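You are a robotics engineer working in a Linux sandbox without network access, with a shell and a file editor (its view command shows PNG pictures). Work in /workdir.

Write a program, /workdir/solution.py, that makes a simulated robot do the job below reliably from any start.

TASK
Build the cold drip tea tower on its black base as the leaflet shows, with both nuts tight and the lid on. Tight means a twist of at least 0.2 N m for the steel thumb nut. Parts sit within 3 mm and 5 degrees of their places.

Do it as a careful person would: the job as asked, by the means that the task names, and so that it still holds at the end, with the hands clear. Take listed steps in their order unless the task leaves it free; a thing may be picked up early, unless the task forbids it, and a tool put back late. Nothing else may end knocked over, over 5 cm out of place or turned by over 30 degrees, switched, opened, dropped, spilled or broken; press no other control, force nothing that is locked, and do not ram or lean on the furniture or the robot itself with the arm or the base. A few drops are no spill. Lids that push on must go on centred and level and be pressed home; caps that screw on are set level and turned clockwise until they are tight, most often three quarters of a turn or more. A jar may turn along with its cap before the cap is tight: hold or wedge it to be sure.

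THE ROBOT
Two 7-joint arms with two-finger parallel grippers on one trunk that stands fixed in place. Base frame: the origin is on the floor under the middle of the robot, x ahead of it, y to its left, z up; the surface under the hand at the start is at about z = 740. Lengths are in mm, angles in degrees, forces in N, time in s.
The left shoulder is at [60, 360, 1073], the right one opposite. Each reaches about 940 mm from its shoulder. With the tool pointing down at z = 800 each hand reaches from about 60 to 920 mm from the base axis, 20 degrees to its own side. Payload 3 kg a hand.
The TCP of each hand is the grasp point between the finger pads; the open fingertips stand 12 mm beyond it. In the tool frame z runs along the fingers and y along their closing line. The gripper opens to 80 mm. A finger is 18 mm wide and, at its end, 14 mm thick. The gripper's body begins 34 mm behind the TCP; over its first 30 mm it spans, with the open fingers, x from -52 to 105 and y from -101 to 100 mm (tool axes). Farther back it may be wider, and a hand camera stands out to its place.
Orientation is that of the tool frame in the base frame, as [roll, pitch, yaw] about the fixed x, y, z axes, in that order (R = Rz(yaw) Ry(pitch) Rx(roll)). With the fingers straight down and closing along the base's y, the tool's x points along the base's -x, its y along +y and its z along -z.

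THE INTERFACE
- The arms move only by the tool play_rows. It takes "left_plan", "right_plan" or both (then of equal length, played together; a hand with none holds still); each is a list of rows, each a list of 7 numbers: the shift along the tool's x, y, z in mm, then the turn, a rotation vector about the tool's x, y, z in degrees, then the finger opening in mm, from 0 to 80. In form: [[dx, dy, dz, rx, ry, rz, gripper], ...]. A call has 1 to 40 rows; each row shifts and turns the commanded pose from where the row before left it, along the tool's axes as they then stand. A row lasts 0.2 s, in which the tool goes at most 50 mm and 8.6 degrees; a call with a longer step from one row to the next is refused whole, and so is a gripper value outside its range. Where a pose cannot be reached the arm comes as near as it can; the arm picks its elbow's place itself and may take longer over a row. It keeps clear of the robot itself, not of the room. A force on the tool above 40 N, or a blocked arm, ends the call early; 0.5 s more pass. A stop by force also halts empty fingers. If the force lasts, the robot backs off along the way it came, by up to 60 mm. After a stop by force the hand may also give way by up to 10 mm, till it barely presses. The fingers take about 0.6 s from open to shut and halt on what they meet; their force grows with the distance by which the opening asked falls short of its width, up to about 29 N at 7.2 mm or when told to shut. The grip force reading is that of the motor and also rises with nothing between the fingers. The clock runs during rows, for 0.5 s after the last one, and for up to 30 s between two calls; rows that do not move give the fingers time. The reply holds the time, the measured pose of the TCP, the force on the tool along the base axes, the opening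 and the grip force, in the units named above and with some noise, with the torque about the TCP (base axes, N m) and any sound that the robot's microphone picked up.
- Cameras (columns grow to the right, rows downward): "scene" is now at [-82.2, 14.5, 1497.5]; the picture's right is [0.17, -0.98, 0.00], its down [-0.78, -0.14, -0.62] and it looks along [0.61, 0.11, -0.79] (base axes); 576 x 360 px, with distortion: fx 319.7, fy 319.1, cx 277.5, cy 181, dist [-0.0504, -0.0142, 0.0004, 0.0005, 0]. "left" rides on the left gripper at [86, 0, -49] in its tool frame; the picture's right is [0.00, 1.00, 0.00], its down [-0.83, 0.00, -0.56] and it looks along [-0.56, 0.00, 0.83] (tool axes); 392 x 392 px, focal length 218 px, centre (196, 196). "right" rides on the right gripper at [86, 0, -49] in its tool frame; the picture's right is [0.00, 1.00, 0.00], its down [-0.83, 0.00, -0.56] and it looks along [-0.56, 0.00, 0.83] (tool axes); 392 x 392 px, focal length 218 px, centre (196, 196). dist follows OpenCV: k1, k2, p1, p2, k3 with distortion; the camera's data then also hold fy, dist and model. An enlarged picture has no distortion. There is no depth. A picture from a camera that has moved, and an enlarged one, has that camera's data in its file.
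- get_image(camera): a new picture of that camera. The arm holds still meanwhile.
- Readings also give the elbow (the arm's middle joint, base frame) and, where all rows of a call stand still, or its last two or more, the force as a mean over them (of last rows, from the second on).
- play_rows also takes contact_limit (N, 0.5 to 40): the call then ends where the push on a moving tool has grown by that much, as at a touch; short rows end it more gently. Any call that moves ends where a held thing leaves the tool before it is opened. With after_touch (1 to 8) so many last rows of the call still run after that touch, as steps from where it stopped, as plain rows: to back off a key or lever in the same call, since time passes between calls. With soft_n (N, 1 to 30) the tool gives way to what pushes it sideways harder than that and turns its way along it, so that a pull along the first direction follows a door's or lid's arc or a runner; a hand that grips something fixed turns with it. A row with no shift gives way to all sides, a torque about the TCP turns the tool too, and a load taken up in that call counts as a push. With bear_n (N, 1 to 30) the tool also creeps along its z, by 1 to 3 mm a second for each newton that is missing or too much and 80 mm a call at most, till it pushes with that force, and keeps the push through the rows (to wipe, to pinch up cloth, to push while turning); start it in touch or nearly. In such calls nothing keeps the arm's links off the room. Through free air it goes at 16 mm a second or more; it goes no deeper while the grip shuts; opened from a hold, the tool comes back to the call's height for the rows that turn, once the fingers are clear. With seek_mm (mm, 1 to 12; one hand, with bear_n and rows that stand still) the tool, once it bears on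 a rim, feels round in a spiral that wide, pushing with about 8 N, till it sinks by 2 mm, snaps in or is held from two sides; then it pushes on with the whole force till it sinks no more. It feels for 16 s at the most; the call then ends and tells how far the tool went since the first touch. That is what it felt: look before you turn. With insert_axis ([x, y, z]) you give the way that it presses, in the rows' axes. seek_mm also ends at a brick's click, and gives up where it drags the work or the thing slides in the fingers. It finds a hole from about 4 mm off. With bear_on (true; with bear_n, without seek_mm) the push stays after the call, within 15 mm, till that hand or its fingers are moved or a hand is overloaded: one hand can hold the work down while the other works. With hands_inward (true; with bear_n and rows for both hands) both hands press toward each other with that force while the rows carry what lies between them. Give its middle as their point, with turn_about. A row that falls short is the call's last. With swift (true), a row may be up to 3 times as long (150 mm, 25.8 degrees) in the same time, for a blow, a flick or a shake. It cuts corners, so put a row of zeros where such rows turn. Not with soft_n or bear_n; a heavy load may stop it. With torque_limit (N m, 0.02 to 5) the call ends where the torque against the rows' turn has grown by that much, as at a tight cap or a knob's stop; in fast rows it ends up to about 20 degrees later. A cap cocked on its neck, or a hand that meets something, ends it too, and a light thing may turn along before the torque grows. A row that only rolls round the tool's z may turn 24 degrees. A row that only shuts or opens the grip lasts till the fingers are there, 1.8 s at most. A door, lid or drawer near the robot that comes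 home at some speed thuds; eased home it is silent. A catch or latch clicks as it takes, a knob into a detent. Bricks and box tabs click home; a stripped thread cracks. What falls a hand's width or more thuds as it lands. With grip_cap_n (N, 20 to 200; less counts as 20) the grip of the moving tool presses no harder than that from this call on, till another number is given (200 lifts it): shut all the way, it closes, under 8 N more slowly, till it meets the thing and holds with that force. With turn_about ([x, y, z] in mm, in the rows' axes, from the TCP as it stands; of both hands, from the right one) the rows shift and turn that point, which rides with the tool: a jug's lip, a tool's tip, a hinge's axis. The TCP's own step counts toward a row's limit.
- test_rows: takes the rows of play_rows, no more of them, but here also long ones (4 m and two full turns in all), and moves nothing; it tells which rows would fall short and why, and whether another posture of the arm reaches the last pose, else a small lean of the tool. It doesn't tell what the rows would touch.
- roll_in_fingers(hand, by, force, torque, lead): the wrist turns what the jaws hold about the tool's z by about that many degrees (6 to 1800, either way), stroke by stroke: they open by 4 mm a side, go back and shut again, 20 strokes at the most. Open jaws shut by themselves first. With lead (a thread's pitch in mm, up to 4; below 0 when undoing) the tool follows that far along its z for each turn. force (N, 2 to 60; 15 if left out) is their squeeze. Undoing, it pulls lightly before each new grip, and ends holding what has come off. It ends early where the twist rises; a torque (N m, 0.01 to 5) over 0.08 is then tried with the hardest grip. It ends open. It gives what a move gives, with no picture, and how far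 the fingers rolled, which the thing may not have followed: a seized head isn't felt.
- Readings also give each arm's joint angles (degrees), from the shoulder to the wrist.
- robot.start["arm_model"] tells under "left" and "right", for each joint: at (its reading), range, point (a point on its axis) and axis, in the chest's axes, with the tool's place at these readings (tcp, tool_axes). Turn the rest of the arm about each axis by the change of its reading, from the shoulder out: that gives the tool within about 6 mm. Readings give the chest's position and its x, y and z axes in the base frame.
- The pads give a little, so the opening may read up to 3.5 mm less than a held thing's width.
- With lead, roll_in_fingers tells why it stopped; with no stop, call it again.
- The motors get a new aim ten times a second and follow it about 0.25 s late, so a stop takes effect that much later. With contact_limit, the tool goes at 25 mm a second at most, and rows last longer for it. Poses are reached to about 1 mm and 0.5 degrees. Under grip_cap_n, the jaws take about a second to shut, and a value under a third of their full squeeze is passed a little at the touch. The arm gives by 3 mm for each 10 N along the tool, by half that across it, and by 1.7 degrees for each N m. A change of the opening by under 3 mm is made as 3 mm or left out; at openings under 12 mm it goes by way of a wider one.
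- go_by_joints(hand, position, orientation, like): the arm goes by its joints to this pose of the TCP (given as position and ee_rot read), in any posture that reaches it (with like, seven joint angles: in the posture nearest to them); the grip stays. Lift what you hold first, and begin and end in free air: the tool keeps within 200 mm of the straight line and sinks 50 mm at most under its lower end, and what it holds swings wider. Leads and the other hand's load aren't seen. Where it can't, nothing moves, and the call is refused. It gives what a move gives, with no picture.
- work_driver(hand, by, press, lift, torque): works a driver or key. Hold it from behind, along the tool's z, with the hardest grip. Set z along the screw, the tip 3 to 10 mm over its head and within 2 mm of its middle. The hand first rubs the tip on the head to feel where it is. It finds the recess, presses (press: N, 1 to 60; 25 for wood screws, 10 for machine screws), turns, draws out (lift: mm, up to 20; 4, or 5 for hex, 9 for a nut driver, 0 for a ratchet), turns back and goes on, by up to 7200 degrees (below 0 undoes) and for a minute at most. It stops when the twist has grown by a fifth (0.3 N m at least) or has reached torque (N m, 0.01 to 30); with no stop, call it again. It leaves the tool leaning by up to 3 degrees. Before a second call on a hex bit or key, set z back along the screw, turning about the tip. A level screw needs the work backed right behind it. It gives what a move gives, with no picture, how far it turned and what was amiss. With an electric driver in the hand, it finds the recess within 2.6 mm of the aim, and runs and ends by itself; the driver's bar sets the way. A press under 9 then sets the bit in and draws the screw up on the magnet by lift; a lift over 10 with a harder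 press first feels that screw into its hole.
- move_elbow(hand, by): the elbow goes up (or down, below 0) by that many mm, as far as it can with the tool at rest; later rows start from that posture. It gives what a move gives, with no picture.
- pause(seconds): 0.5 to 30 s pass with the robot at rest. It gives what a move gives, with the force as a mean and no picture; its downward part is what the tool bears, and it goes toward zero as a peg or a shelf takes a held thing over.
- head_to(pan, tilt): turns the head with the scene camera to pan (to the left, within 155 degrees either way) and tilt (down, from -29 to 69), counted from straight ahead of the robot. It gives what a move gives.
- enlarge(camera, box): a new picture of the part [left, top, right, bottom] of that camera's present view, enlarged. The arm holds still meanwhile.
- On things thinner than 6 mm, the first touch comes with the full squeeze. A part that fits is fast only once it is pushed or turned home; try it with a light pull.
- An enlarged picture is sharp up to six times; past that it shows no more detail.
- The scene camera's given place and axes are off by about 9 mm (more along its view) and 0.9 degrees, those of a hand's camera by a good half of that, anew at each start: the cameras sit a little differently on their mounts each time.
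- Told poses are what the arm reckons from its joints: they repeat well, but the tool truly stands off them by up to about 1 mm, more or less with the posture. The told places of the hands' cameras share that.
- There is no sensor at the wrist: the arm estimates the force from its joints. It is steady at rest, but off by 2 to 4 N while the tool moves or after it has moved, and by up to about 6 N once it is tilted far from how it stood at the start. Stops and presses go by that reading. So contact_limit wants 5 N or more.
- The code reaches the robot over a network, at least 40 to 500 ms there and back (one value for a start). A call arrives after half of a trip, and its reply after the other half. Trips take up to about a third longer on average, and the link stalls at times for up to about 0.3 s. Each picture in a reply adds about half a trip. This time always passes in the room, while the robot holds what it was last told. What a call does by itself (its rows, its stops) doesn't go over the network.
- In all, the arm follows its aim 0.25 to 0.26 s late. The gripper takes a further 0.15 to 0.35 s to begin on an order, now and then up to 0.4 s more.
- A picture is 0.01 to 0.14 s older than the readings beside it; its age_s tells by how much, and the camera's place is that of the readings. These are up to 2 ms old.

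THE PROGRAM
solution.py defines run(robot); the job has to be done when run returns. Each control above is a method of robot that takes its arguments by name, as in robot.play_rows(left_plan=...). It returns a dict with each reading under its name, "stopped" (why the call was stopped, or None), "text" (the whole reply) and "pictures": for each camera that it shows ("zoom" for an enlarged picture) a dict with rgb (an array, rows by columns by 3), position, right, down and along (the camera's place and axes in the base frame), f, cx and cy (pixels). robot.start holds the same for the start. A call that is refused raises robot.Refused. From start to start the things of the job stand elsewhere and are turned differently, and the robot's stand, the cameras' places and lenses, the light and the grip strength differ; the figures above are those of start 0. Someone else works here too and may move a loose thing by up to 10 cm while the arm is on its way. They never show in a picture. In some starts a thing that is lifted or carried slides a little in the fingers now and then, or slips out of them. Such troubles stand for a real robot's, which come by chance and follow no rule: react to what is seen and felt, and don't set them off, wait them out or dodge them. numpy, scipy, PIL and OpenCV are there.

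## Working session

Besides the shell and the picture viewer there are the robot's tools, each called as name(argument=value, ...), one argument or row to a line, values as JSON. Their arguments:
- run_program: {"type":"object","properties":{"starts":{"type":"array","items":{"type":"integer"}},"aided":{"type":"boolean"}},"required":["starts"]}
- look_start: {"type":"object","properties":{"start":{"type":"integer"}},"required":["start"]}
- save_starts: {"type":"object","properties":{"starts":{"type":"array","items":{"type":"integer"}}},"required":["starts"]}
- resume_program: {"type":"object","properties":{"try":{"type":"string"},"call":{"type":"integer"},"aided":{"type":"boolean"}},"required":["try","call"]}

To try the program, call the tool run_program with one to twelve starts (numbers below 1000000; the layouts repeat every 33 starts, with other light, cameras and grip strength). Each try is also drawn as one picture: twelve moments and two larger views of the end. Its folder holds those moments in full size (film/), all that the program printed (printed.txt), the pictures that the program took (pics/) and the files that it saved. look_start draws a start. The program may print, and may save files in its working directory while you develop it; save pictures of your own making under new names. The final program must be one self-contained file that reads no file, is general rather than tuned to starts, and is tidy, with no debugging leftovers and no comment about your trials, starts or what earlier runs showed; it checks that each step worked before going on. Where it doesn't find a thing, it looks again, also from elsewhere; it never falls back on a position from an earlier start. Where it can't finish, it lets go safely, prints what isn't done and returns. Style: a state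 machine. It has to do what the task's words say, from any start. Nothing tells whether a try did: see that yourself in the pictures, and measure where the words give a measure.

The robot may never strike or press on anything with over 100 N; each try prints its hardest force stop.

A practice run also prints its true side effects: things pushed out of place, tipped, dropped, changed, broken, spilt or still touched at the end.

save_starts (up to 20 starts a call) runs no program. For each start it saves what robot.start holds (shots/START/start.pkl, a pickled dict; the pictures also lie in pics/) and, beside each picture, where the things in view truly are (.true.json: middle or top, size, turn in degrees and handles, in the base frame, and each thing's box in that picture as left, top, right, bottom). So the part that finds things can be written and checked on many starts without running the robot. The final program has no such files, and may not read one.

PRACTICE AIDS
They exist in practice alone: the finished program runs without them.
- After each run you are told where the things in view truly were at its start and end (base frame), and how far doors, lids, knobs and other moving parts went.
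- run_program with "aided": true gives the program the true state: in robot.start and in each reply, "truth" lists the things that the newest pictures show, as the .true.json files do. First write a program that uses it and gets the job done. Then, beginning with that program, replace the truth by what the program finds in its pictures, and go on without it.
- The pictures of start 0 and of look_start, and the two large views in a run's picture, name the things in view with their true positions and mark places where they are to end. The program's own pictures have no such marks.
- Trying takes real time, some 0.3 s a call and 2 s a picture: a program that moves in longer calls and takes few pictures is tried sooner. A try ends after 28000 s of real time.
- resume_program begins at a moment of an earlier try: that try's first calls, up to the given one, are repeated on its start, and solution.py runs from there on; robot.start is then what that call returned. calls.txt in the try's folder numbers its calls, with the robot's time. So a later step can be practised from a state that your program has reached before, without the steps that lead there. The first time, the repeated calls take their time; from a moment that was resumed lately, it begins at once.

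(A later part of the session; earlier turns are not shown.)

```bash
cd /workdir && cat src/c_vision.py
```

```text
# ---------------------------------------------------------------------------------------------
# Pictures
# ---------------------------------------------------------------------------------------------

# A colour is a stretch in (log red/green, log blue/green) counted from the table's own colour,
# with a tolerance, and a range of log brightness counted from the table's.
COLOURS = {
    "table": ((0.0, 0.0), (0.01, -0.01), 0.035, (-0.9, 0.4)),
    "amber": ((0.56, -0.45), (0.80, -1.30), 0.12, (-1.6, 0.4)),
    "green": ((-0.28, -0.33), (-0.45, -0.50), 0.12, (-1.4, 0.3)),
    "blue": ((-0.12, 0.25), (-0.34, 0.42), 0.09, (-1.2, 0.4)),
    "walnut": ((0.20, 0.01), (0.50, -0.28), 0.08, (-1.3, 0.1)),
    "pale": ((0.14, -0.17), (0.23, -0.38), 0.055, (-0.35, 0.8)),
    "brass": ((0.08, -0.15), (0.35, -1.10), 0.11, (-1.3, 1.0)),
    "steel": ((0.075, 0.04), (0.0, 0.18), 0.035, (-0.5, 1.2)),
    "paper": ((0.075, 0.03), (0.11, 0.02), 0.04, (-0.5, 0.8)),
    "black": ((0.05, 0.10), (0.12, 0.03), 0.06, (-2.5, -0.45)),
}
TABLE_TINT = (0.01, -0.19)

Marks = namedtuple("Marks", "points planes noise")


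def sample(image, pixels):
    """The image at pixel coordinates (whose whole numbers are pixel corners); 0 outside it."""
    flat = (pixels.reshape(-1, 2) - 0.5).astype(np.float32)
    padded = np.zeros((len(flat) // 256 + 1, 256, 2), np.float32)
    padded.reshape(-1, 2)[:len(flat)] = flat
    values = cv2.remap(image, padded, None, cv2.INTER_LINEAR, borderMode=cv2.BORDER_CONSTANT)
    return values.reshape(-1, *image.shape[2:])[:len(flat)].reshape(*pixels.shape[:-1], *image.shape[2:])


class Camera:
    """A camera's calibration: how its true pose and colours differ from the told ones."""

    def __init__(self):
        self.mount = np.eye(4)      # the true pose in the frame of the told one
        self.offsets = []           # of the told pose from the one that the tool's readings give
        self.tints = [TABLE_TINT]

    def nominal_pose(self, told):
        if not self.offsets:
            return told
        offset = np.median(self.offsets, axis=0)
        return pose_of(told[:3, 3] - offset[:3], rotation(-offset[3:]) @ told[:3, :3])


class View:
    """One picture, with its geometry, its colours and its edges."""

    def __init__(self, picture, camera):
        self.rgb, self.camera = picture["rgb"], camera
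        axes = np.array([picture["right"], picture["down"], picture["along"]], float).T
        self.told = pose_of(picture["position"], Rotation.from_matrix(axes).as_matrix())
        self.focal = np.array([picture["f"], picture.get("fy", picture["f"])])
        self.centre = np.array([picture["cx"], picture["cy"]])
        self.radial = picture.get("dist", (0, 0))[:2]
        self.size = np.array(self.rgb.shape[1::-1])
        self.riders = []            # bodies that ride with the camera, in its nominal frame
        self.cache = {}
        self.place()

    def place(self):
        self.nominal = self.camera.nominal_pose(self.told)
        self.pose = self.nominal @ self.camera.mount
        self.eye = self.pose[:3, 3]

    def blockers(self, bodies):
        return [Body(body.shape, self.nominal @ body.pose) for body in self.riders] + list(bodies)

    def project(self, points):
        local = (points - self.eye) @ self.pose[:3, :3]
        flat = local[..., :2] / np.maximum(local[..., 2:], 1.0)
        if any(self.radial):
            square = np.minimum((flat ** 2).sum(-1, keepdims=True), 2.0)
            flat = flat * (1 + self.radial[0] * square + self.radial[1] * square ** 2)
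        return np.clip(self.centre + self.focal * flat, -2e4, 2e4)

    def contains(self, pixels, border=0.0):
        return ((pixels > border) & (pixels < self.size - border)).all(-1)

    def grain(self, points):
        """The width of a pixel at these points."""
        return (points - self.eye) @ self.pose[:3, 2] / self.focal[0]

    def tones(self):
        """Tint and brightness of each pixel, counted from those of the table."""
        logs = np.log(cv2.GaussianBlur(self.rgb.astype(np.float32), (0, 0), 0.8) + 4)
        tones = np.dstack([logs[..., 0] - logs[..., 1], logs[..., 2] - logs[..., 1], logs.mean(2)])
        pixels = tones[::3, ::3].reshape(-1, 3)
        pixels = pixels[pixels[:, 2] > 4.2]
        known = self.camera.tints[1:]
        tint = np.median(known or self.camera.tints, axis=0)
        if len(known) < 3:
            near = pixels[length(pixels[:, :2] - tint) < 0.11]
            greenest = near[near[:, 0] <= np.percentile(near[:, 0], 30)] if len(near) > 50 else near
            tint = np.median(greenest[:, :2], axis=0) if len(greenest) else tint
        for _ in range(4):
            table = pixels[length(pixels[:, :2] - tint) < 0.03]
            if len(table) < 0.08 * self.size.prod() / 9:
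                return tones - np.float32([*np.median(known or self.camera.tints, axis=0), 4.8])
            tint = table[:, :2].mean(0)
        self.camera.tints.append(tint)
        return tones - np.float32([*tint, np.median(table[:, 2])])

    def colour(self, name):
        """For each pixel, from 0 to 1, how well it has that colour."""
        if name not in self.cache:
            light = self.tones[..., 2]
            if name == "hole":
                self.cache[name] = np.clip((cv2.dilate(light, np.ones((9, 9))) - light - 0.3) / 0.6, 0, 1)
            else:
                start, end, tolerance, (darkest, brightest) = COLOURS[name]
                tint, along = self.tones[..., :2] - start, np.subtract(end, start)
                share = np.clip(tint @ along / (along @ along), 0, 1)
                miss = length(tint - share[..., None] * along) / tolerance
                miss += np.maximum(0, np.maximum(darkest - light, light - brightest)) / 0.15
                self.cache[name] = np.exp(-miss ** 3 / 2).astype(np.float32)
        return self.cache[name]

    def slopes(self, blur):
        """The three channels' gradients along the picture's x and y."""
        smooth = cv2.GaussianBlur(self.rgb.astype(np.float32), (0, 0), blur)
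        return [cv2.Sobel(smooth, cv2.CV_32F, dx, 1 - dx, scale=blur / 8) for dx in (1, 0)]

    def directions(self, blur):
        """For each pixel, the edge's direction as a doubled angle, weighted from 0 to 1."""
        gx, gy = self.slopes(max(0.7, blur / 2))
        xx, yy, xy = (gx * gx).sum(2), (gy * gy).sum(2), (gx * gy).sum(2)
        doubled = np.dstack([xx - yy, 2 * xy]) / (xx + yy + 9.0)[..., None]
        return cv2.GaussianBlur(doubled, (0, 0), max(0.5, blur / 2))

    def outline(self, body, others):
        """The body's edge points that this picture should show, with their normals in it."""
        points, tangents = body.shape.outline(apply(inverse(body.pose), self.eye))
        points, tangents = apply(body.pose, points), tangents @ body.pose[:3, :3].T
        pixels = self.project(points)
        seen = self.contains(pixels, 3)
        for other in self.blockers(others):
            back = inverse(other.pose)
            seen[seen] = ~other.shape.hides(apply(back, self.eye), apply(back, points[seen]), 0.0)
        along = unit(self.project(points[seen] + 0.01 * tangents[seen]) - pixels[seen])
        return points[seen], np.stack([-along[:, 1], along[:, 0]], 1)

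    def marks(self, body, others, reach):
        """The picture's edges within reach of the body's outline, and how many were looked for.

        Each mark is a point of the body and the plane through the eye, in the camera's axes,
        in which the picture shows it.
        """
        points, normals = self.outline(body, others)
        if len(points) < 5:
            return Marks(np.zeros((0, 3)), np.zeros((0, 3)), np.zeros(0)), 0
        if "slopes" not in self.cache:
            self.cache["slopes"] = self.slopes(0.9)
        grain, pixels = self.grain(points), self.project(points)
        width = np.maximum(reach / grain, 1.5)[:, None]
        steps = np.linspace(-1.3, 1.3, 2 * int(min(width.max() * 2, 40)) + 5)
        probes = pixels[:, None] + (width * steps)[..., None] * normals[:, None]
        gx, gy = (sample(image, probes) for image in self.cache["slopes"])
        nx, ny = normals[:, None, :1], normals[:, None, 1:]
        across, along = length(gx * nx + gy * ny), length(gy * nx - gx * ny)
        peak = (across[:, 1:-1] >= across[:, 2:]) & (across[:, 1:-1] > across[:, :-2])
        peak &= (across > 1.5 * along + 1.2)[:, 1:-1]
        merit = peak * np.sqrt(across[:, 1:-1]) * np.exp(-0.5 * steps[1:-1] ** 2)
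        rows, best = np.arange(len(points)), merit.argmax(1) + 1
        a, b, c = (across[rows, best + shift] for shift in (-1, 0, 1))
        fine = np.clip(0.5 * (a - c) / np.minimum(a - 2 * b + c, -1e-6), -1, 1)
        found = pixels + normals * width * (steps[best] + fine * (steps[1] - steps[0]))[:, None]
        rays = (found - self.centre) / self.focal
        planes = unit(np.column_stack([normals, -(normals * rays).sum(1)]))
        good = (merit.max(1) > 0) & self.contains(found, 2)
        noise = np.hypot(0.3 * grain, 0.08) * np.sqrt(1 + 16 / np.maximum(b, 1) ** 2)
        return Marks(apply(inverse(body.pose), points[good]), planes[good], noise[good]), len(points)

    def free_mask(self, others):
        """1 where none of the other bodies covers the picture."""
        mask = np.ones(self.rgb.shape[:2], np.float32)
        for body in self.blockers(others):
            for hull in body.shape.hulls:
                corners = apply(body.pose, hull)
                corners = corners[self.grain(corners) > 0.02]
                if len(corners) > 2:
                    cv2.fillConvexPoly(mask, cv2.convexHull(self.project(corners).astype(np.int32)), 0.0)
        return cv2.erode(mask, np.ones((3, 3)))


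# ---------------------------------------------------------------------------------------------
# Measuring a thing by its outline
# ---------------------------------------------------------------------------------------------

Fit = namedtuple("Fit", "pose quality")
Sighting = namedtuple("Sighting", "view marks weight")


def misses(marks, view, pose):
    """How far each mark's point lies off its plane, and how that changes as the body moves."""
    planes = marks.planes @ view.pose[:3, :3].T
    miss = ((apply(pose, marks.points) - view.eye) * planes).sum(1)
    local = planes @ pose[:3, :3]
    return miss, np.hstack([local, np.radians(np.cross(marks.points, local))])


def trust(marks, miss, reach):
    """The marks' weights: stray ones count little, and neighbours share their errors."""
    scale = np.maximum(reach / 3, 1.5 * marks.noise)
    return 1 / (marks.noise ** 2 * (1 + (miss / scale) ** 2) ** 2 * 4)


def refine(views, body, others, slack, reaches=(2.0, 1.2, 0.7), prior=None):
    """Fits a body's pose to the pictures.

    slack is a 6 x 6 matrix whose columns are the motions, in the body's own axes, by which it
    is likely to be off the prior pose.  The quality is the share of its outline that was seen.
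    """
    prior = body.pose if prior is None else prior
    pose = body.pose
    for reach in reaches:
        found = [view.marks(Body(body.shape, pose), others, reach) for view in views]
        for _ in range(4):
            away = inverse(prior) @ pose
            state = np.linalg.pinv(slack) @ np.r_[away[:3, 3], rotation_vector(away[:3, :3])]
            normal, pull = np.eye(6), -state
            for view, (marks, _) in zip(views, found):
                miss, change = misses(marks, view, pose)
                change, weight = change @ slack, trust(marks, miss, reach)
                normal += change.T @ (change * weight[:, None])
                pull -= change.T @ (miss * weight)
            pose = pose @ motion(slack @ np.linalg.solve(normal, pull))
    hits = sum((abs(misses(marks, view, pose)[0]) < 0.25 + 2 * marks.noise).sum()
               for view, (marks, _) in zip(views, found))
    return Fit(pose, hits / max(30, sum(count for _, count in found)))


def search(views, shape, poses, offsets, others, step):
    """The best match of the outline among all these poses moved by all these offsets."""
    fields = []
    for view in views:
        grain = view.grain(poses[0][:3, 3])
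        fields.append(view.directions(min(12.0, 0.7 * step / max(grain, 0.01))))
    best = Fit(poses[0], -1.0)
    for pose in poses:
        total, count = np.zeros(len(offsets)), 0
        for view, field in zip(views, fields):
            points, normals = view.outline(Body(shape, pose), others)
            stride = len(points) // 160 + 1
            points, (nx, ny) = points[::stride], normals[::stride].T
            if len(points):
                seen = sample(field, view.project(points + offsets[:, None]))
                total += seen[..., 0] @ (nx * nx - ny * ny) + seen[..., 1] @ (2 * nx * ny)
                count += len(points)
        if total.max() / max(count, 20) > best.quality:
            best = Fit(shifted(pose, offsets[total.argmax()]), total.max() / max(count, 20))
    return best


def resting_slack(shape, pose, side=5.0, height=0.4, turn=3.0):
    """The slack of a thing that rests on something level."""
    to_own = np.kron(np.eye(2), pose[:3, :3].T)
    free = shape.symmetry is not None or lean(pose) > 10 and lean(pose) < 170
    return to_own @ np.diag([side, side, height, 0.03, 0.03, turn if free else 0.0])


def measure(views, body, others, reach=6.0, turn=6.0, height=0.4):
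    """Looks for a resting body within reach of where it is thought to be, and measures it."""
    shape, pose = body
    if shape.symmetry == 30 and not 10 < lean(pose) < 170:
        yaws = span(15, 5.0)
    else:
        yaws = span(turn, 1.5) if shape.symmetry or 10 < lean(pose) < 170 else [0.0]
    poses = [pose_of(pose[:3, 3], rotation(UP * yaw) @ pose[:3, :3]) for yaw in yaws]
    step = max(1.0, reach / 9)
    rough = search(views, shape, poses, grid(span(reach, step), span(reach, step), [0]), others, step).pose
    return refine(views, Body(shape, rough), others, resting_slack(shape, rough, height=height),
                  (1.6 * step, 1.1 * step, 0.7))


def measure_held(view, load):
    """Measures the pose, in the tool's frame, of a body in the fingers; it may have slid."""
    shape, held = load
    offsets = grid(span(5, 1.0), [0], np.arange(-5, 19, 1.0)) @ view.tool[:3, :3].T
    poses = [view.tool @ frame(pitch=pitch) @ held for pitch in span(12, 3.0)]
    turn, offset = held[:3, :3].T, held[:3, 3]
    to_own = np.block([[turn, turn @ np.radians(np.cross(np.eye(3), offset)).T], [0 * turn, turn]])
    fits = []
    for pose, slide in ((view.tool @ held, 0.6), (search([view], shape, poses, offsets, [], 1.0).pose, 3.0)):
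        slack = to_own @ np.diag([slide, 0.5, slide, 0.4, slide, 0.6])
        fits.append(refine([view], Body(shape, pose), [], slack, (1.8, 1.1, 0.7)))
    fit = fits[1] if fits[1].quality > fits[0].quality + 0.06 else fits[0]
    return Fit(inverse(view.tool) @ fit.pose, fit.quality)


def colour_match(views, body, others=()):
    """How well the body's own colours show where it is thought to be, from 0 to 1."""
    total, weights = 0.0, 1e-6
    for view in views:
        mask = view.free_mask(others)
        for colour, points, weight in body.shape.patches:
            if weight > 0 and colour not in ("table", "hole"):
                pixels = view.project(apply(body.pose, points))
                free = sample(mask, pixels)
                total += weight * (sample(view.colour(colour), pixels) * free).mean()
                weights += weight * free.mean()
    return total / weights


def sight_base(view, guess, reach):
    """Fits the bare base to one picture of a camera whose mount is not yet known."""
    poses = [guess @ frame(yaw=yaw) for yaw in span(6, 2.0)]
    pose = search([view], ROUGH_BASE, poses, grid(span(reach, 2.5), span(reach, 2.5), span(10, 5.0)), [], 2.5).pose
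    slack = np.diag([8.0, 8.0, 8.0, 1.0, 1.0, 3.0])
    pose = refine([view], Body(ROUGH_BASE, pose), [], slack, (6.0, 4.0, 2.5)).pose
    fit = refine([view], Body(SHAPES["base"], pose), [], slack, (2.0, 1.2, 0.8))
    marks = view.marks(Body(SHAPES["base"], fit.pose), [], 0.8)[0]
    return fit, Sighting(view, marks, trust(marks, misses(marks, view, fit.pose)[0], 0.8))


def calibrate(camera, sightings, base):
    """Finds the camera's mount from its sightings of the base.

    Returns the base's pose, and the median miss in the sighting that agrees least.
    """
    spread = np.array([8.0, 8.0, 8.0, 0.8, 0.8, 0.8, 50.0, 50.0, 10.0])
    for _ in range(6):
        state = np.r_[camera.mount[:3, 3], rotation_vector(camera.mount[:3, :3]), 0, 0, 0]
        normal, pull, worst = np.diag(spread ** -2), -state / spread ** 2, 0.0
        for view, marks, weight in sightings:
            view.place()
            miss, change = misses(marks, view, base)
            local = apply(inverse(view.pose) @ base, marks.points)
            own = -np.hstack([marks.planes, np.radians(np.cross(local, marks.planes))])
            # The arm's own error differs a little from view to view; it is solved for and dropped.
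            columns = np.hstack([own, change[:, [0, 1, 5]], own * [0.25, 0.25, 0.25, 0.04, 0.04, 0.04]])
            block, side = columns.T @ (columns * weight[:, None]), -columns.T @ (miss * weight)
            gain = block[:9, 9:] @ np.linalg.inv(block[9:, 9:] + np.eye(6))
            normal += block[:9, :9] - gain @ block[9:, :9]
            pull += side[:9] - gain @ side[9:]
            worst = max(worst, float(np.median(abs(miss))))
        step = np.linalg.solve(normal, pull)
        camera.mount = camera.mount @ motion(step[:6])
        base = base @ frame((step[6], step[7], 0), step[8])
    return base, worst


# ---------------------------------------------------------------------------------------------
# Finding things by their colours
# ---------------------------------------------------------------------------------------------

class Chart:
    """The colours that some pictures show at each height over a stretch of the table."""

    def __init__(self, views, others, low=(170, -560), high=(1080, 640), cell=2.0):
        self.views, self.cell, self.low = views, cell, np.array(low, float)
        xs, ys = np.arange(low[0], high[0], cell), np.arange(low[1], high[1], cell)
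        self.cells = grid(xs, ys).reshape(len(xs), len(ys), 2)
        self.masks = [view.free_mask(others) for view in views]
        self.layers = {}

    def layer(self, colour, height):
        if (colour, height) not in self.layers:
            points = np.dstack([self.cells, np.full(self.cells.shape[:2], TABLE + height)])
            total = 0.0
            for view, mask in zip(self.views, self.masks):
                total += sample(np.dstack([view.colour(colour) * mask, mask]), view.project(points))
            self.layers[colour, height] = total[..., 0] / np.maximum(total[..., 1], 0.5)
        return self.layers[colour, height]

    def scores(self, patches):
        score = 0.0
        for colour, points, weight in patches:
            half = int(abs(points[:, :2]).max() / self.cell) + 1
            kernel = np.zeros((2 * half + 1, 2 * half + 1), np.float32)
            np.add.at(kernel, tuple(np.rint(points[:, :2] / self.cell).astype(int).T + half), 1 / len(points))
            layer = self.layer(colour, int(round(points[:, 2].mean() / 2)) * 2)
            score += weight * cv2.filter2D(layer, -1, kernel, borderType=cv2.BORDER_CONSTANT)
        return score / sum(weight for _, _, weight in patches if weight > 0)

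    def candidates(self, shape, count, allowed=None):
        """The places where the shape's colours match best, as fits."""
        yaws = np.arange(0, shape.symmetry, 6.0) if (shape.symmetry or 0) > 30 else [0.0]
        scores = np.array([self.scores([(colour, apply(frame(yaw=yaw), points), weight)
                                        for colour, points, weight in shape.patches]) for yaw in yaws])
        best = scores.max(0) if allowed is None else np.where(allowed(self.cells), scores.max(0), -1)
        found = []
        for _ in range(count):
            index = np.unravel_index(best.argmax(), best.shape)
            if best[index] > 0.15:
                yaw = yaws[scores[(slice(None), *index)].argmax()]
                found.append(Fit(frame([*self.cells[index], TABLE], yaw), float(best[index])))
                best[length(self.cells - self.cells[index]) < 26] = -1
        return found
```

```bash
cd /workdir && cat src/d_arm.py src/e_scene.py
```

```text
# ---------------------------------------------------------------------------------------------
# The arms
# ---------------------------------------------------------------------------------------------

CAMERA_MOUNT = frame((86.0, 0.0, -49.2), yaw=90.0, roll=-34.17)
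CAMERA_FOCAL, CAMERA_SIZE = 218.3, 392
ELBOW_STRAIGHT = 27.0
TOUCH = 6.0


class Chain:
    """An arm's joints: which poses it reaches, and where its links then are."""

    def __init__(self, start, side):
        model = start["arm_model"][side]
        chest = pose_of(start["chest position"], np.transpose(start["chest axes"]))
        self.points = apply(chest, model["point"])
        self.axes = unit(np.array(model["axis"]) @ chest[:3, :3].T)
        self.tool = chest @ pose_of(model["tcp"], np.transpose(model["tool_axes"]))
        self.at, self.limits = np.array(model["at"]), np.array(model["range"], float)
        self.limits[3, 0] = ELBOW_STRAIGHT + 3
        self.shoulder, self.sense = self.points[0], np.sign(self.axes[0, 2])
        self.middle_twist = -self.sense * self.limits[6].mean()

    def forward(self, joints):
        """The tool's poses, and each joint's point and axis."""
        turn, shift = np.tile(np.eye(3), (len(joints), 1, 1)), np.zeros((len(joints), 3))
        points, axes = [], []
        for point, axis, angle in zip(self.points, self.axes, (joints - self.at).T):
            points.append(turn @ point + shift)
            axes.append(turn @ axis)
            turn = turn @ rotation(angle[:, None] * axis)
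            shift = points[-1] - turn @ point
        return pose_of(shift, turn) @ self.tool, np.stack(points, 1), np.stack(axes, 1)

    def coordinates(self, poses):
        """Tool poses as bearing, radius and height from the shoulder, wrist twist and two leans."""
        offset = poses[:, :3, 3] - self.shoulder
        azimuth = np.degrees(np.arctan2(offset[:, 1], offset[:, 0]))
        turn = poses[:, :3, :3] @ POINTING_DOWN[:3, :3].T
        leans = unit(np.cross(turn[:, 2], UP)) * np.degrees(np.arccos(np.clip(turn[:, 2, 2:], -1, 1)))
        level = turn @ rotation(-leans)
        yaw = np.degrees(np.arctan2(level[:, 1, 0], level[:, 0, 0]))
        twist = self.middle_twist + wrapped(yaw - azimuth - self.middle_twist)
        return np.column_stack([azimuth, length(offset[:, :2]), poses[:, 2, 3], twist, leans[:, :2]])

    def poses(self, coordinates):
        azimuth, radius, z, twist, lean_x, lean_y = np.transpose(coordinates)
        x = self.shoulder[0] + radius * np.cos(np.radians(azimuth))
        y = self.shoulder[1] + radius * np.sin(np.radians(azimuth))
        turn = rotation((azimuth + twist)[:, None] * UP) @ rotation(np.column_stack([lean_x, lean_y, 0 * z]))
        return pose_of(np.column_stack([x, y, z]), turn @ POINTING_DOWN[:3, :3])

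    def solve(self, poses):
        """Joint angles with the elbow up, and how far they are from their limits (below 0: beyond)."""
        coordinates, free = self.coordinates(poses), [0, 1, 3, 4, 5, 6]
        joints = np.tile([0.0, 10.0, 0.0, 110.0, 0.0, 60.0, 0.0], (len(poses), 1))
        joints[:, 0], joints[:, 6] = self.sense * coordinates[:, 0], -self.sense * coordinates[:, 3]
        for _ in range(16):
            tools, points, axes = self.forward(joints)
            turn = rotation_vector(poses[:, :3, :3] @ tools[:, :3, :3].transpose(0, 2, 1))
            error = np.hstack([poses[:, :3, 3] - tools[:, :3, 3], 200 * np.radians(turn)])
            change = np.concatenate([np.cross(axes, tools[:, None, :3, 3] - points), 200 * axes], 2)[:, free]
            step = np.linalg.solve(change @ change.transpose(0, 2, 1) + 20 * np.eye(6), change @ error[..., None])
            step = np.degrees(step[..., 0])
            joints[:, free] += step / np.maximum(1, abs(step).max(1, keepdims=True) / 25)
            joints[:, 3] = np.maximum(joints[:, 3], ELBOW_STRAIGHT + 2)
        ease = np.minimum(joints - self.limits[:, 0], self.limits[:, 1] - joints).min(1)
        return joints, np.where(length(error) < 1, ease, -length(error))

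    def spheres(self, joints):
        """Spheres (x, y, z, radius) that cover the arm from its elbow to its wrist."""
        tools, points, axes = self.forward(joints)
        elbow, wrist, inwards = points[:, 3], points[:, 4], self.sense * axes[:, 5]
        forearm = unit(axes[:, 4] * np.sign(((elbow - wrist) * axes[:, 4]).sum(1, keepdims=True)))
        # Each is given by how far it lies back along the forearm and aside of it, and by its radius.
        balls = [(wrist + back * forearm + aside * inwards, radius) for back, aside, radius in (
            (0, -8, 50), (0, 25, 50), (0, 60, 51), (0, 92, 50), (45, 92, 48), (90, 85, 46), (135, 70, 48),
            (175, 40, 58), (215, 15, 62), (255, 0, 62), (300, 0, 62), (345, 0, 62))]
        balls += [(elbow, 85)] + [(tools[:, :3, 3] - back * tools[:, :3, 2], 48) for back in (180, 210, 245)]
        balls.append(((balls[0][0] + balls[-2][0]) / 2, 48))
        return np.stack([np.column_stack([centre, np.full(len(centre), radius)]) for centre, radius in balls], 1)


def between(chain, corners, pace=40.0, turn_pace=8.0):
    """Tool poses, one for each row, that lead through the corners and slow down at each."""
    path = []
    for start, end in zip(corners, corners[1:]):
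        change = end - start
        way = length(np.array([np.radians(change[0]) * max(start[1], end[1]), change[1], change[2]]))
        turn = abs(change[0] + change[3]) + length(change[4:])
        count = int(1.5 * max(way / pace, turn / turn_pace)) + 1
        time = np.arange(1, count + 1)[:, None] / count
        path.append(start + time ** 2 * (3 - 2 * time) * change)
    return chain.poses(np.vstack(path))


class Arm:
    """One arm with its gripper and its camera."""

    def __init__(self, robot, side):
        self.robot, self.side = robot, side
        self.chain, self.camera = Chain(robot.start, side), Camera()
        self.read(robot.start)
        self.aim = self.pose        # the commanded pose, from which rows are counted
        self.opening = 80.0         # the commanded opening
        self.load = None            # the held body, in the tool's frame
        self.load_width = 0.0

    def read(self, reply):
        self.reply = reply
        self.pose = frame(reply[self.side + "_position"], *reply[self.side + "_ee_rot"][::-1])
        self.width = reply[self.side + "_gripper_width"]
        self.joints = np.array(reply[self.side + "_joint angles"])

    def call(self, control, **arguments):
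        """Runs a control that moves this arm by itself."""
        self.read(getattr(self.robot, control)(hand=self.side, **arguments))
        self.aim = self.pose

    def play(self, poses, **options):
        """Plays a row for each pose, and tells whether all of them ran."""
        for first in range(0, len(poses), 40):
            rows = []
            for pose in poses[first:first + 40]:
                step, self.aim = inverse(self.aim) @ pose, pose
                rows.append([float(value) for value in (*step[:3, 3], *rotation_vector(step[:3, :3]), self.opening)])
            self.read(self.robot.play_rows(**{self.side + "_plan": rows}, **options))
            distance, angle = apart(self.aim, self.pose)
            if self.reply["stopped"] or distance > 3 or angle > 1:
                self.aim = self.pose
            if self.load and self.width < self.load_width - 4:
                raise Trouble("the part has left the fingers")
            if self.reply["stopped"] or distance > 15 or angle > 5:
                return False
        return True

    def follow(self, corners, pace=40.0, **options):
        """Goes through the corners, given in the chain's coordinates, and comes to rest."""
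        path = between(self.chain, [self.chain.coordinates(self.aim[None])[0], *corners], pace)
        if not self.play([*path, path[-1]], **options):
            raise Trouble(f"the {self.side} arm was stopped on its way ({self.reply['stopped'] or 'out of reach'})")

    def go(self, goal, pace=40.0, **options):
        self.follow(self.chain.coordinates(goal[None]), pace, **options)

    def steer(self, goal, point=(0, 0, 0), tolerance=0.4, tries=4):
        """Corrects the pose in small steps till a point that rides on the tool is where it belongs."""
        for attempt in range(tries):
            error = apply(goal, point) - apply(self.pose, point)
            turn = rotation_vector(goal[:3, :3] @ self.pose[:3, :3].T)
            if length(error * [1, 1, 0.3]) < tolerance and length(turn) < 1.1 * tolerance:
                break
            gain = 0.9 if attempt == 0 and length(error) > 1.5 else 0.6
            axes = rotation(gain * turn * (length(turn) > 0.5 * tolerance)) @ self.aim[:3, :3]
            self.go(pose_of(apply(self.aim, point) + gain * error - axes @ point, axes), 4.0, contact_limit=TOUCH)

    def lower(self, stretches, limit=TOUCH):
        """Goes down by stretches of (way, way in a row), and tells whether it touched something."""
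        steps = [way / np.ceil(way / pace) for way, pace in stretches if way > 0
                 for _ in range(int(np.ceil(way / pace)))]
        return not self.play(shifted(self.aim, -np.cumsum(steps)[:, None] * UP), contact_limit=limit)

    def rise(self, way, pace=25.0):
        self.go(shifted(self.aim, way * UP), pace)

    def set_fingers(self, opening):
        self.opening = float(np.clip(opening, 0, 80))
        self.play([self.aim])

    def take(self, body, width):
        """Shuts the fingers on a body of that width, and tells whether they hold it."""
        self.set_fingers(width - 12)
        if -5 < self.width - width < 3:
            self.load, self.load_width = Body(body.shape, inverse(self.pose) @ body.pose), self.width
        return self.load is not None

    def let_go(self, opening):
        self.load = None
        self.set_fingers(opening)

    def look(self, points=None, box=None):
        """A picture, enlarged to a box or so that the given points just fit into it."""
        if points is not None:
            local = apply(inverse(self.pose @ CAMERA_MOUNT @ self.camera.mount), points)
            pixels = np.clip(CAMERA_SIZE / 2 + CAMERA_FOCAL * local[:, :2] / np.maximum(local[:, 2:], 1), 0, CAMERA_SIZE)
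            side = int(np.clip(1.1 * np.ptp(pixels, axis=0).max() + 8, 66, CAMERA_SIZE))
            corner = np.clip((pixels.min(0) + pixels.max(0) - side) / 2, 0, CAMERA_SIZE - side).astype(int)
            box = [*corner, *(corner + side)] if side < 0.9 * CAMERA_SIZE else None
        if box is None:
            picture = self.robot.get_image(camera=self.side)["pictures"][self.side]
        else:
            picture = self.robot.enlarge(camera=self.side, box=[int(edge) for edge in box])["pictures"]["zoom"]
        view, expected = View(picture, self.camera), self.pose @ CAMERA_MOUNT
        self.camera.offsets.append(np.r_[view.told[:3, 3] - expected[:3, 3],
                                         rotation_vector(view.told[:3, :3] @ expected[:3, :3].T)])
        view.place()
        view.tool = view.nominal @ inverse(CAMERA_MOUNT)
        view.riders = [Body(shape, inverse(CAMERA_MOUNT)) for shape in (HOUSING, finger_shape(round(self.width)))]
        return view

    def spheres(self):
        """The arm and its hand, as an obstacle to the other arm."""
        column = grid(self.chain.shoulder[:1], self.chain.shoulder[1:2], self.chain.shoulder[2] - np.arange(0, 350, 70), [100])
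        return np.vstack([self.chain.spheres(self.joints[None])[0], cloud_of([Body(PALM, self.pose)]), column])

    def room(self, poses, cloud, opening, load=None):
        """For each tool pose, the least gap to the cloud and the table, and the joints' ease."""
        joints, ease = self.chain.solve(poses)
        gaps = np.full(len(poses), 60.0)
        fingers = finger_shape(round(opening))
        for index, (pose, balls) in enumerate(zip(poses, self.chain.spheres(joints))):
            if ease[index] < 0:
                continue
            local = apply(inverse(pose), cloud[:, :3])
            near = length(local - [0, 0, -50]) < 220 + cloud[:, 3]
            high = cloud[cloud[:, 2] + cloud[:, 3] > balls[:, 2].min() - 120]
            found = [apply(pose, PALM.corners)[:, 2] - TABLE,
                     PALM.distance(local[near]) - cloud[near, 3], fingers.distance(local[near]) - cloud[near, 3],
                     length(high[:, None, :3] - balls[:, :3]) - high[:, 3:] - balls[:, 3]]
            if apply(pose, fingers.corners)[:, 2].min() < TABLE + 1:
                found.append(np.zeros(1))
            if load:
                found += [load.shape.distance(apply(inverse(load.pose), local[near])) - cloud[near, 3],
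                          apply(pose @ load.pose, load.shape.corners)[:, 2] - TABLE]
            gaps[index] = min(values.min(initial=60) for values in found)
        return gaps, ease

    def route(self, goal, cloud, floor):
        """The corners of the lowest way to the goal that is in reach and has room all along."""
        start, end = self.chain.coordinates(np.array([self.aim, goal]))
        ends = self.room(np.array([self.aim, goal]), cloud, self.width, self.load)[0]
        enough, best, most = min(22.0, ends.min() - 1), None, min(3.0, ends.min() - 1)
        lowest = max(start[2], end[2], floor)
        for height, inwards in itertools.product(lowest + np.array([0, 40, 80, 130, 190, 260]), (900, 740, 620)):
            corners = [start, end]
            for corner, index in ((start, 1), (end, -1)):
                corners.insert(index, np.r_[corner[0], np.clip(corner[1], 330, inwards), height, corner[3:]])
            gaps, ease = self.room(between(self.chain, corners, 30.0, 10.0), cloud, self.width, self.load)
            if ease.min() >= 0 and gaps.min() >= enough:
                return corners[1:]
            if ease.min() >= 0 and gaps.min() > most:
                best, most = corners[1:], gaps.min()
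        if best is None:
            raise Trouble(f"the {self.side} arm has no free way")
        return best

    def travel(self, goal, cloud, floor=0.0):
        self.follow(self.route(goal, cloud, floor))
        if apart(self.pose, goal)[0] > 3:
            self.go(goal)
# ---------------------------------------------------------------------------------------------
# The things on the table
# ---------------------------------------------------------------------------------------------

# A part goes into its support at x along it.  Its foot meets the support at the height "entry"
# and comes to rest at the height "seat", both counted from the support's foot.
Step = namedtuple("Step", "part support x entry seat")
NUT_SEAT = UPPER_SHOULDER + SHELF_THICKNESS
STEPS = (
    Step("flask", "base", 0.0, RING_TOP, PLATE_TOP),
    Step("dark shelf", "base", 0.0, UPPER_SHOULDER, LOWER_SHOULDER),
    Step("green glass", "dark shelf", 0.0, SHELF_THICKNESS, SHELF_THICKNESS - GREEN_SPIGOT),
    Step("sieve", "green glass", 0.0, GREEN_HEIGHT, GREEN_FLOOR),
    Step("pale shelf", "base", 0.0, POST_TOP, UPPER_SHOULDER),
    Step("first nut", "base", -POST_X, POST_TOP, NUT_SEAT),
    Step("second nut", "base", POST_X, POST_TOP, NUT_SEAT),
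    Step("blue glass", "pale shelf", 0.0, SHELF_THICKNESS, SHELF_THICKNESS - BLUE_SPIGOT),
    Step("lid", "blue glass", 0.0, BLUE_HEIGHT, BLUE_HEIGHT - LID_PLUG),
)
# The plainest parts are looked for first, so that the others cannot be mistaken for them.
SEARCH_ORDER = ("blue glass", "green glass", "flask", "pale shelf", "dark shelf", "lid", "sieve",
                "first nut", "second nut")
WORK_AREA = ((170, -520), (1040, 560))


class Scene:
    """Where the things are thought to be."""

    def __init__(self):
        self.places = {}            # the pose of each thing that has been found and is not held
        self.built = []             # the parts that are in the tower
        self.table = None           # the outline of the table top

    def body(self, name):
        return Body(SHAPES[name], self.places[name])

    def bodies(self, *left_out):
        return [self.body(name) for name in self.places if name not in left_out]

    def tower(self):
        return [self.body(name) for name in ["base", *self.built]]

    def tower_top(self):
        return max(apply(pose, shape.corners)[:, 2].max() for shape, pose in self.tower())

    def seat(self, step, height=None):
        return self.places[step.support] @ frame((step.x, 0, step.seat if height is None else height))

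    def put(self, name, pose):
        """Notes a thing's pose; the whole tower goes along with any of its parts."""
        if name == "base" or name in self.built:
            if SHAPES[name].symmetry == 180:
                change = pose @ inverse(self.places.get(name, pose))
            else:
                change = frame(pose[:3, 3] - self.places[name][:3, 3])
            change = frame((*change[:2, 3], 0), bearing(change[:3, 0]))
            for member in {"base", *self.built} & set(self.places):
                self.places[member] = change @ self.places[member]
        self.places[name] = pose

    def find_table(self, views):
        chart = Chart(views, self.bodies(), cell=8.0)
        seen = cv2.morphologyEx(np.uint8(chart.layer("table", 0) > 0.5), cv2.MORPH_OPEN, np.ones((5, 5)))
        self.table = cv2.convexHull(np.float32([*chart.cells[seen > 0], *(body.pose[:2, 3] for body in self.bodies())]))

    def on_table(self, point, margin):
        return cv2.pointPolygonTest(self.table, (float(point[0]), float(point[1])), True) > margin

    def find_leaflet(self, views):
        others = self.bodies("leaflet")
        for rough in Chart(views, others, cell=4.0).candidates(SHAPES["leaflet"], 1):
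            fit = measure(views, Body(SHAPES["leaflet"], rough.pose), others, reach=45.0, turn=7.0)
            if rough.quality > 0.4:
                self.places["leaflet"] = fit.pose
        return "leaflet" in self.places

    def find(self, name, views, around=None, reach=150.0):
        """Looks for a thing that stands on the table, everywhere or around a point."""
        shape, others = SHAPES[name], self.bodies(name)
        low, high = WORK_AREA if around is None else (around[:2] - reach - 120, around[:2] + reach + 120)
        allowed = None if around is None else lambda cells: length(cells - around[:2]) < reach
        best, most = None, 0.0
        for rough in Chart(views, others, low, high).candidates(shape, 5, allowed):
            fit = measure(views, Body(shape, rough.pose), others, reach=9.0)
            if fit.quality > 0.45 and fit.quality + rough.quality > most:
                best, most = fit.pose, fit.quality + rough.quality
        if best is not None:
            self.put(name, best)
        return best is not None

    def confirm(self, name, views, reach=6.0, held=()):
        """Measures a thing where it is thought to be, and tells whether it is there."""
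        others = self.bodies(name) + list(held)
        fit = measure(views, self.body(name), others, reach, turn=min(6.0, reach))
        there = fit.quality > 0.45 and colour_match(views, Body(SHAPES[name], fit.pose), others) > 0.15
        if there:
            self.put(name, fit.pose)
        return there

    def adjust(self, name, views, held):
        """Corrects a thing's pose by what little of it the pictures show."""
        body = self.body(name)
        slack = resting_slack(*body, side=0.8, height=0.2, turn=0.15)
        fit = refine(views, body, self.bodies(name) + held, slack, (1.6, 1.1, 0.7))
        if fit.quality > 0.4:
            self.put(name, fit.pose)


# ---------------------------------------------------------------------------------------------
# Grips
# ---------------------------------------------------------------------------------------------

# pose is the tool's in the part's frame.  Only a grip of cost 0 can put the part into the tower.
Grip = namedtuple("Grip", "pose width opening cost")
Pick = namedtuple("Pick", "arm grip pose merit")


def round_grips(height, slanted_height, width, opening):
    grips = [Grip(tool_pose((0, 0, height), 0), width, opening, 0)]
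    for tilt in (-15, 15, -30, 30, -45, 45):
        grips.append(Grip(tool_pose((0, 0, slanted_height), 0, tilt), width, opening, abs(tilt) / 6))
    return grips + [Grip(tool_pose((6, 0, slanted_height), 0, -48), width, opening, 14)]


def shelf_grips(hole):
    """With one finger in the middle hole the hand passes the posts; other grips reach farther."""
    inner = np.sqrt(hole ** 2 - 9 ** 2)
    grips = [Grip(tool_pose((0, side * (29 + inner) / 2, 14.5), 0), 29 - inner, 43 - inner, 0) for side in (-1, 1)]
    for x, tilt in itertools.product((0, -30, 30, -60, 60), (0, -18, 18, -33, 33)):
        grips.append(Grip(tool_pose((x, 0, 17), 0, tilt), 58, 80, 1 + abs(tilt) / 6 + abs(x) / 15))
    for tilt in (0, -12, 12, -22, 22):
        inner = np.sqrt(hole ** 2 - (9 + abs(tilt) / 14) ** 2)
        grips.append(Grip(tool_pose(((82 + inner) / 2, -tilt / 12, 16.5), 90, tilt), 82 - inner, 80, 8 + abs(tilt) / 3))
    return grips


GRIPS = {
    "flask": round_grips(48, 46, 56, 76),
    "dark shelf": shelf_grips(19),
    "green glass": round_grips(64, 64, 52, 76),
    "sieve": round_grips(60, 53, 14, 40),
    "pale shelf": shelf_grips(16),
    "first nut": round_grips(16, 17, 25, 48),
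    "second nut": round_grips(16, 17, 25, 48),
    "blue glass": round_grips(80, 82, 58, 80),
    "lid": round_grips(28, 29, 18, 44),
}
HOVER = 90.0


def spins(shape):
    """The turns about its own axis that leave a part alike."""
    angles = np.arange(0, 360, shape.symmetry or 10)
    first = 15 if shape.symmetry == 30 else 0       # a nut is taken by its flats
    return pose_of(np.zeros((len(angles), 3)), rotation((angles + first)[:, None] * UP))


def best_pose(arm, poses, cloud, opening, lift):
    """Of some tool poses that are come at from above, the one with most room, and its merit."""
    heights = np.linspace(0, lift, int(lift / 35) + 2)[:, None] * UP
    gaps, ease = arm.room(shifted(poses[:, None], heights).reshape(-1, 4, 4), cloud, opening)
    gaps, ease = (values.reshape(len(poses), -1).min(1) for values in (gaps, ease))
    merit = 12 * np.log(np.clip(gaps, 1, 40) / 3) + 6 * np.log(np.clip(ease + 1, 1, 40))
    merit[(gaps < 2.5) | (ease < 0)] = -np.inf
    return poses[merit.argmax()], merit.max()


class Planner:
    """Chooses hands, grips and places."""

    def __init__(self, scene, arms):
        self.scene, self.arms = scene, arms

    def cloud(self, arm, *left_out):
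        """What that arm has to keep clear of."""
        return np.vstack([cloud_of(self.scene.bodies(*left_out))]
                         + [other.spheres() for other in self.arms if other is not arm])

    def views_of_base(self, arm):
        """Tool poses that show the base from several sides and distances."""
        middle, found = self.scene.places["base"][:3, 3] + 105 * UP, []
        outwards = bearing(middle - arm.chain.shoulder)
        for twist, height in ((0, 1130), (65, 1050), (125, 1090), (-5, 1050), (-70, 1090)):
            poses = []
            for share, tilt in itertools.product((1.0, 0.75, 0.5), (0, 10, 20)):
                pose = tool_pose((0, 0, height), outwards + share * twist * arm.chain.sense, tilt)
                camera = pose @ CAMERA_MOUNT
                ahead = camera[:3, 2] * (middle[2] - camera[2, 3]) / camera[2, 2]
                poses.append(shifted(pose, middle - camera[:3, 3] - ahead))
            found += [pose for pose, ease in zip(poses, arm.chain.solve(np.array(poses))[1]) if ease > 8][:1]
        return found

    def seating(self, arm, step, grip_pose, opening):
        """The best tool pose that seats the part held so, and its merit."""
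        seat = self.scene.seat(step)
        poses = seat @ spins(SHAPES[step.part]) @ grip_pose
        lift = self.scene.tower_top() + 30 - seat[2, 3]
        return best_pose(arm, poses, self.cloud(arm, step.part, *{step.support} & {"green glass"}), opening, lift)

    def picks(self, name, pose, choices):
        """The ways to take the part at that pose with these pairs of arm and grip, best first."""
        clouds, found = {arm: self.cloud(arm, name) for arm in self.arms}, []
        for arm, grip in choices:
            tool, merit = best_pose(arm, pose @ spins(SHAPES[name]) @ grip.pose, clouds[arm], grip.opening, HOVER)
            if np.isfinite(merit):
                found.append(Pick(arm, grip, tool, merit - grip.cost))
        return sorted(found, key=lambda pick: -pick.merit)

    def seaters(self, step):
        """The pairs of arm and grip that can seat the part, each with its merit."""
        merits = [(arm, grip, self.seating(arm, step, grip.pose, grip.width + 6)[1])
                  for arm in self.arms for grip in GRIPS[step.part] if not grip.cost]
        return [entry for entry in merits if np.isfinite(entry[2])]

    def direct_pick(self, step, pose, seaters):
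        picks = [pick._replace(merit=pick.merit + merit) for arm, grip, merit in seaters
                 for pick in self.picks(step.part, pose, [(arm, grip)])]
        return max(picks, key=lambda pick: pick.merit, default=None)

    def spots(self, name):
        """Poses at which the part could stand on the table with room around it, nearest first."""
        shape, cloud = SHAPES[name], cloud_of(self.scene.bodies(name))
        yaws = np.arange(0, 180, 30) if shape.symmetry == 180 else [0]
        level = np.column_stack([cloud[:, :2], np.full(len(cloud), TABLE + 5)])
        start = self.scene.places.get(name, self.scene.places["base"])[:3, 3]
        found = []
        for x, y, yaw in grid(np.arange(280, 820, 35), np.arange(-420, 420, 35), yaws):
            pose = frame((x, y, TABLE), yaw)
            room = length(level - pose[:3, 3]).min() - length(shape.corners[:, :2]).max()
            if shape.symmetry == 180 and -55 < room < 70:
                room = shape.distance(apply(inverse(pose), level)).min()
            if room > 25 and self.scene.on_table((x, y), 75):
                found.append((length(pose[:3, 3] - start) / 10 - min(room, 70), pose))
        return [pose for _, pose in sorted(found, key=lambda entry: entry[0])]

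    def relay(self, step, arm, grip_pose, opening, seaters):
        """The tool pose that sets the part down where it can then be taken for the tower."""
        cloud, best, most, good = self.cloud(arm, step.part), None, -np.inf, 0
        for spot in self.spots(step.part)[:120]:
            tool, merit = best_pose(arm, spot @ spins(SHAPES[step.part]) @ grip_pose, cloud, opening, HOVER)
            onward = self.direct_pick(step, spot, seaters) if np.isfinite(merit) else None
            if onward:
                good += 1
                if merit + onward.merit - good / 2 > most:
                    best, most = tool, merit + onward.merit - good / 2
            if good == 12:
                break
        return best

    def choose(self, step):
        """How to take the part, and whether it has to be set down on the way."""
        pose, seaters = self.scene.places[step.part], self.seaters(step)
        if not seaters:
            raise Trouble("neither hand has room to put it into the tower")
        direct = self.direct_pick(step, pose, seaters)
        if direct:
            return direct, False
        for pick in self.picks(step.part, pose, itertools.product(self.arms, GRIPS[step.part]))[:6]:
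            if self.relay(step, pick.arm, pick.grip.pose, pick.grip.opening, seaters) is not None:
                return pick, True
        raise Trouble("neither hand can get at it")
```

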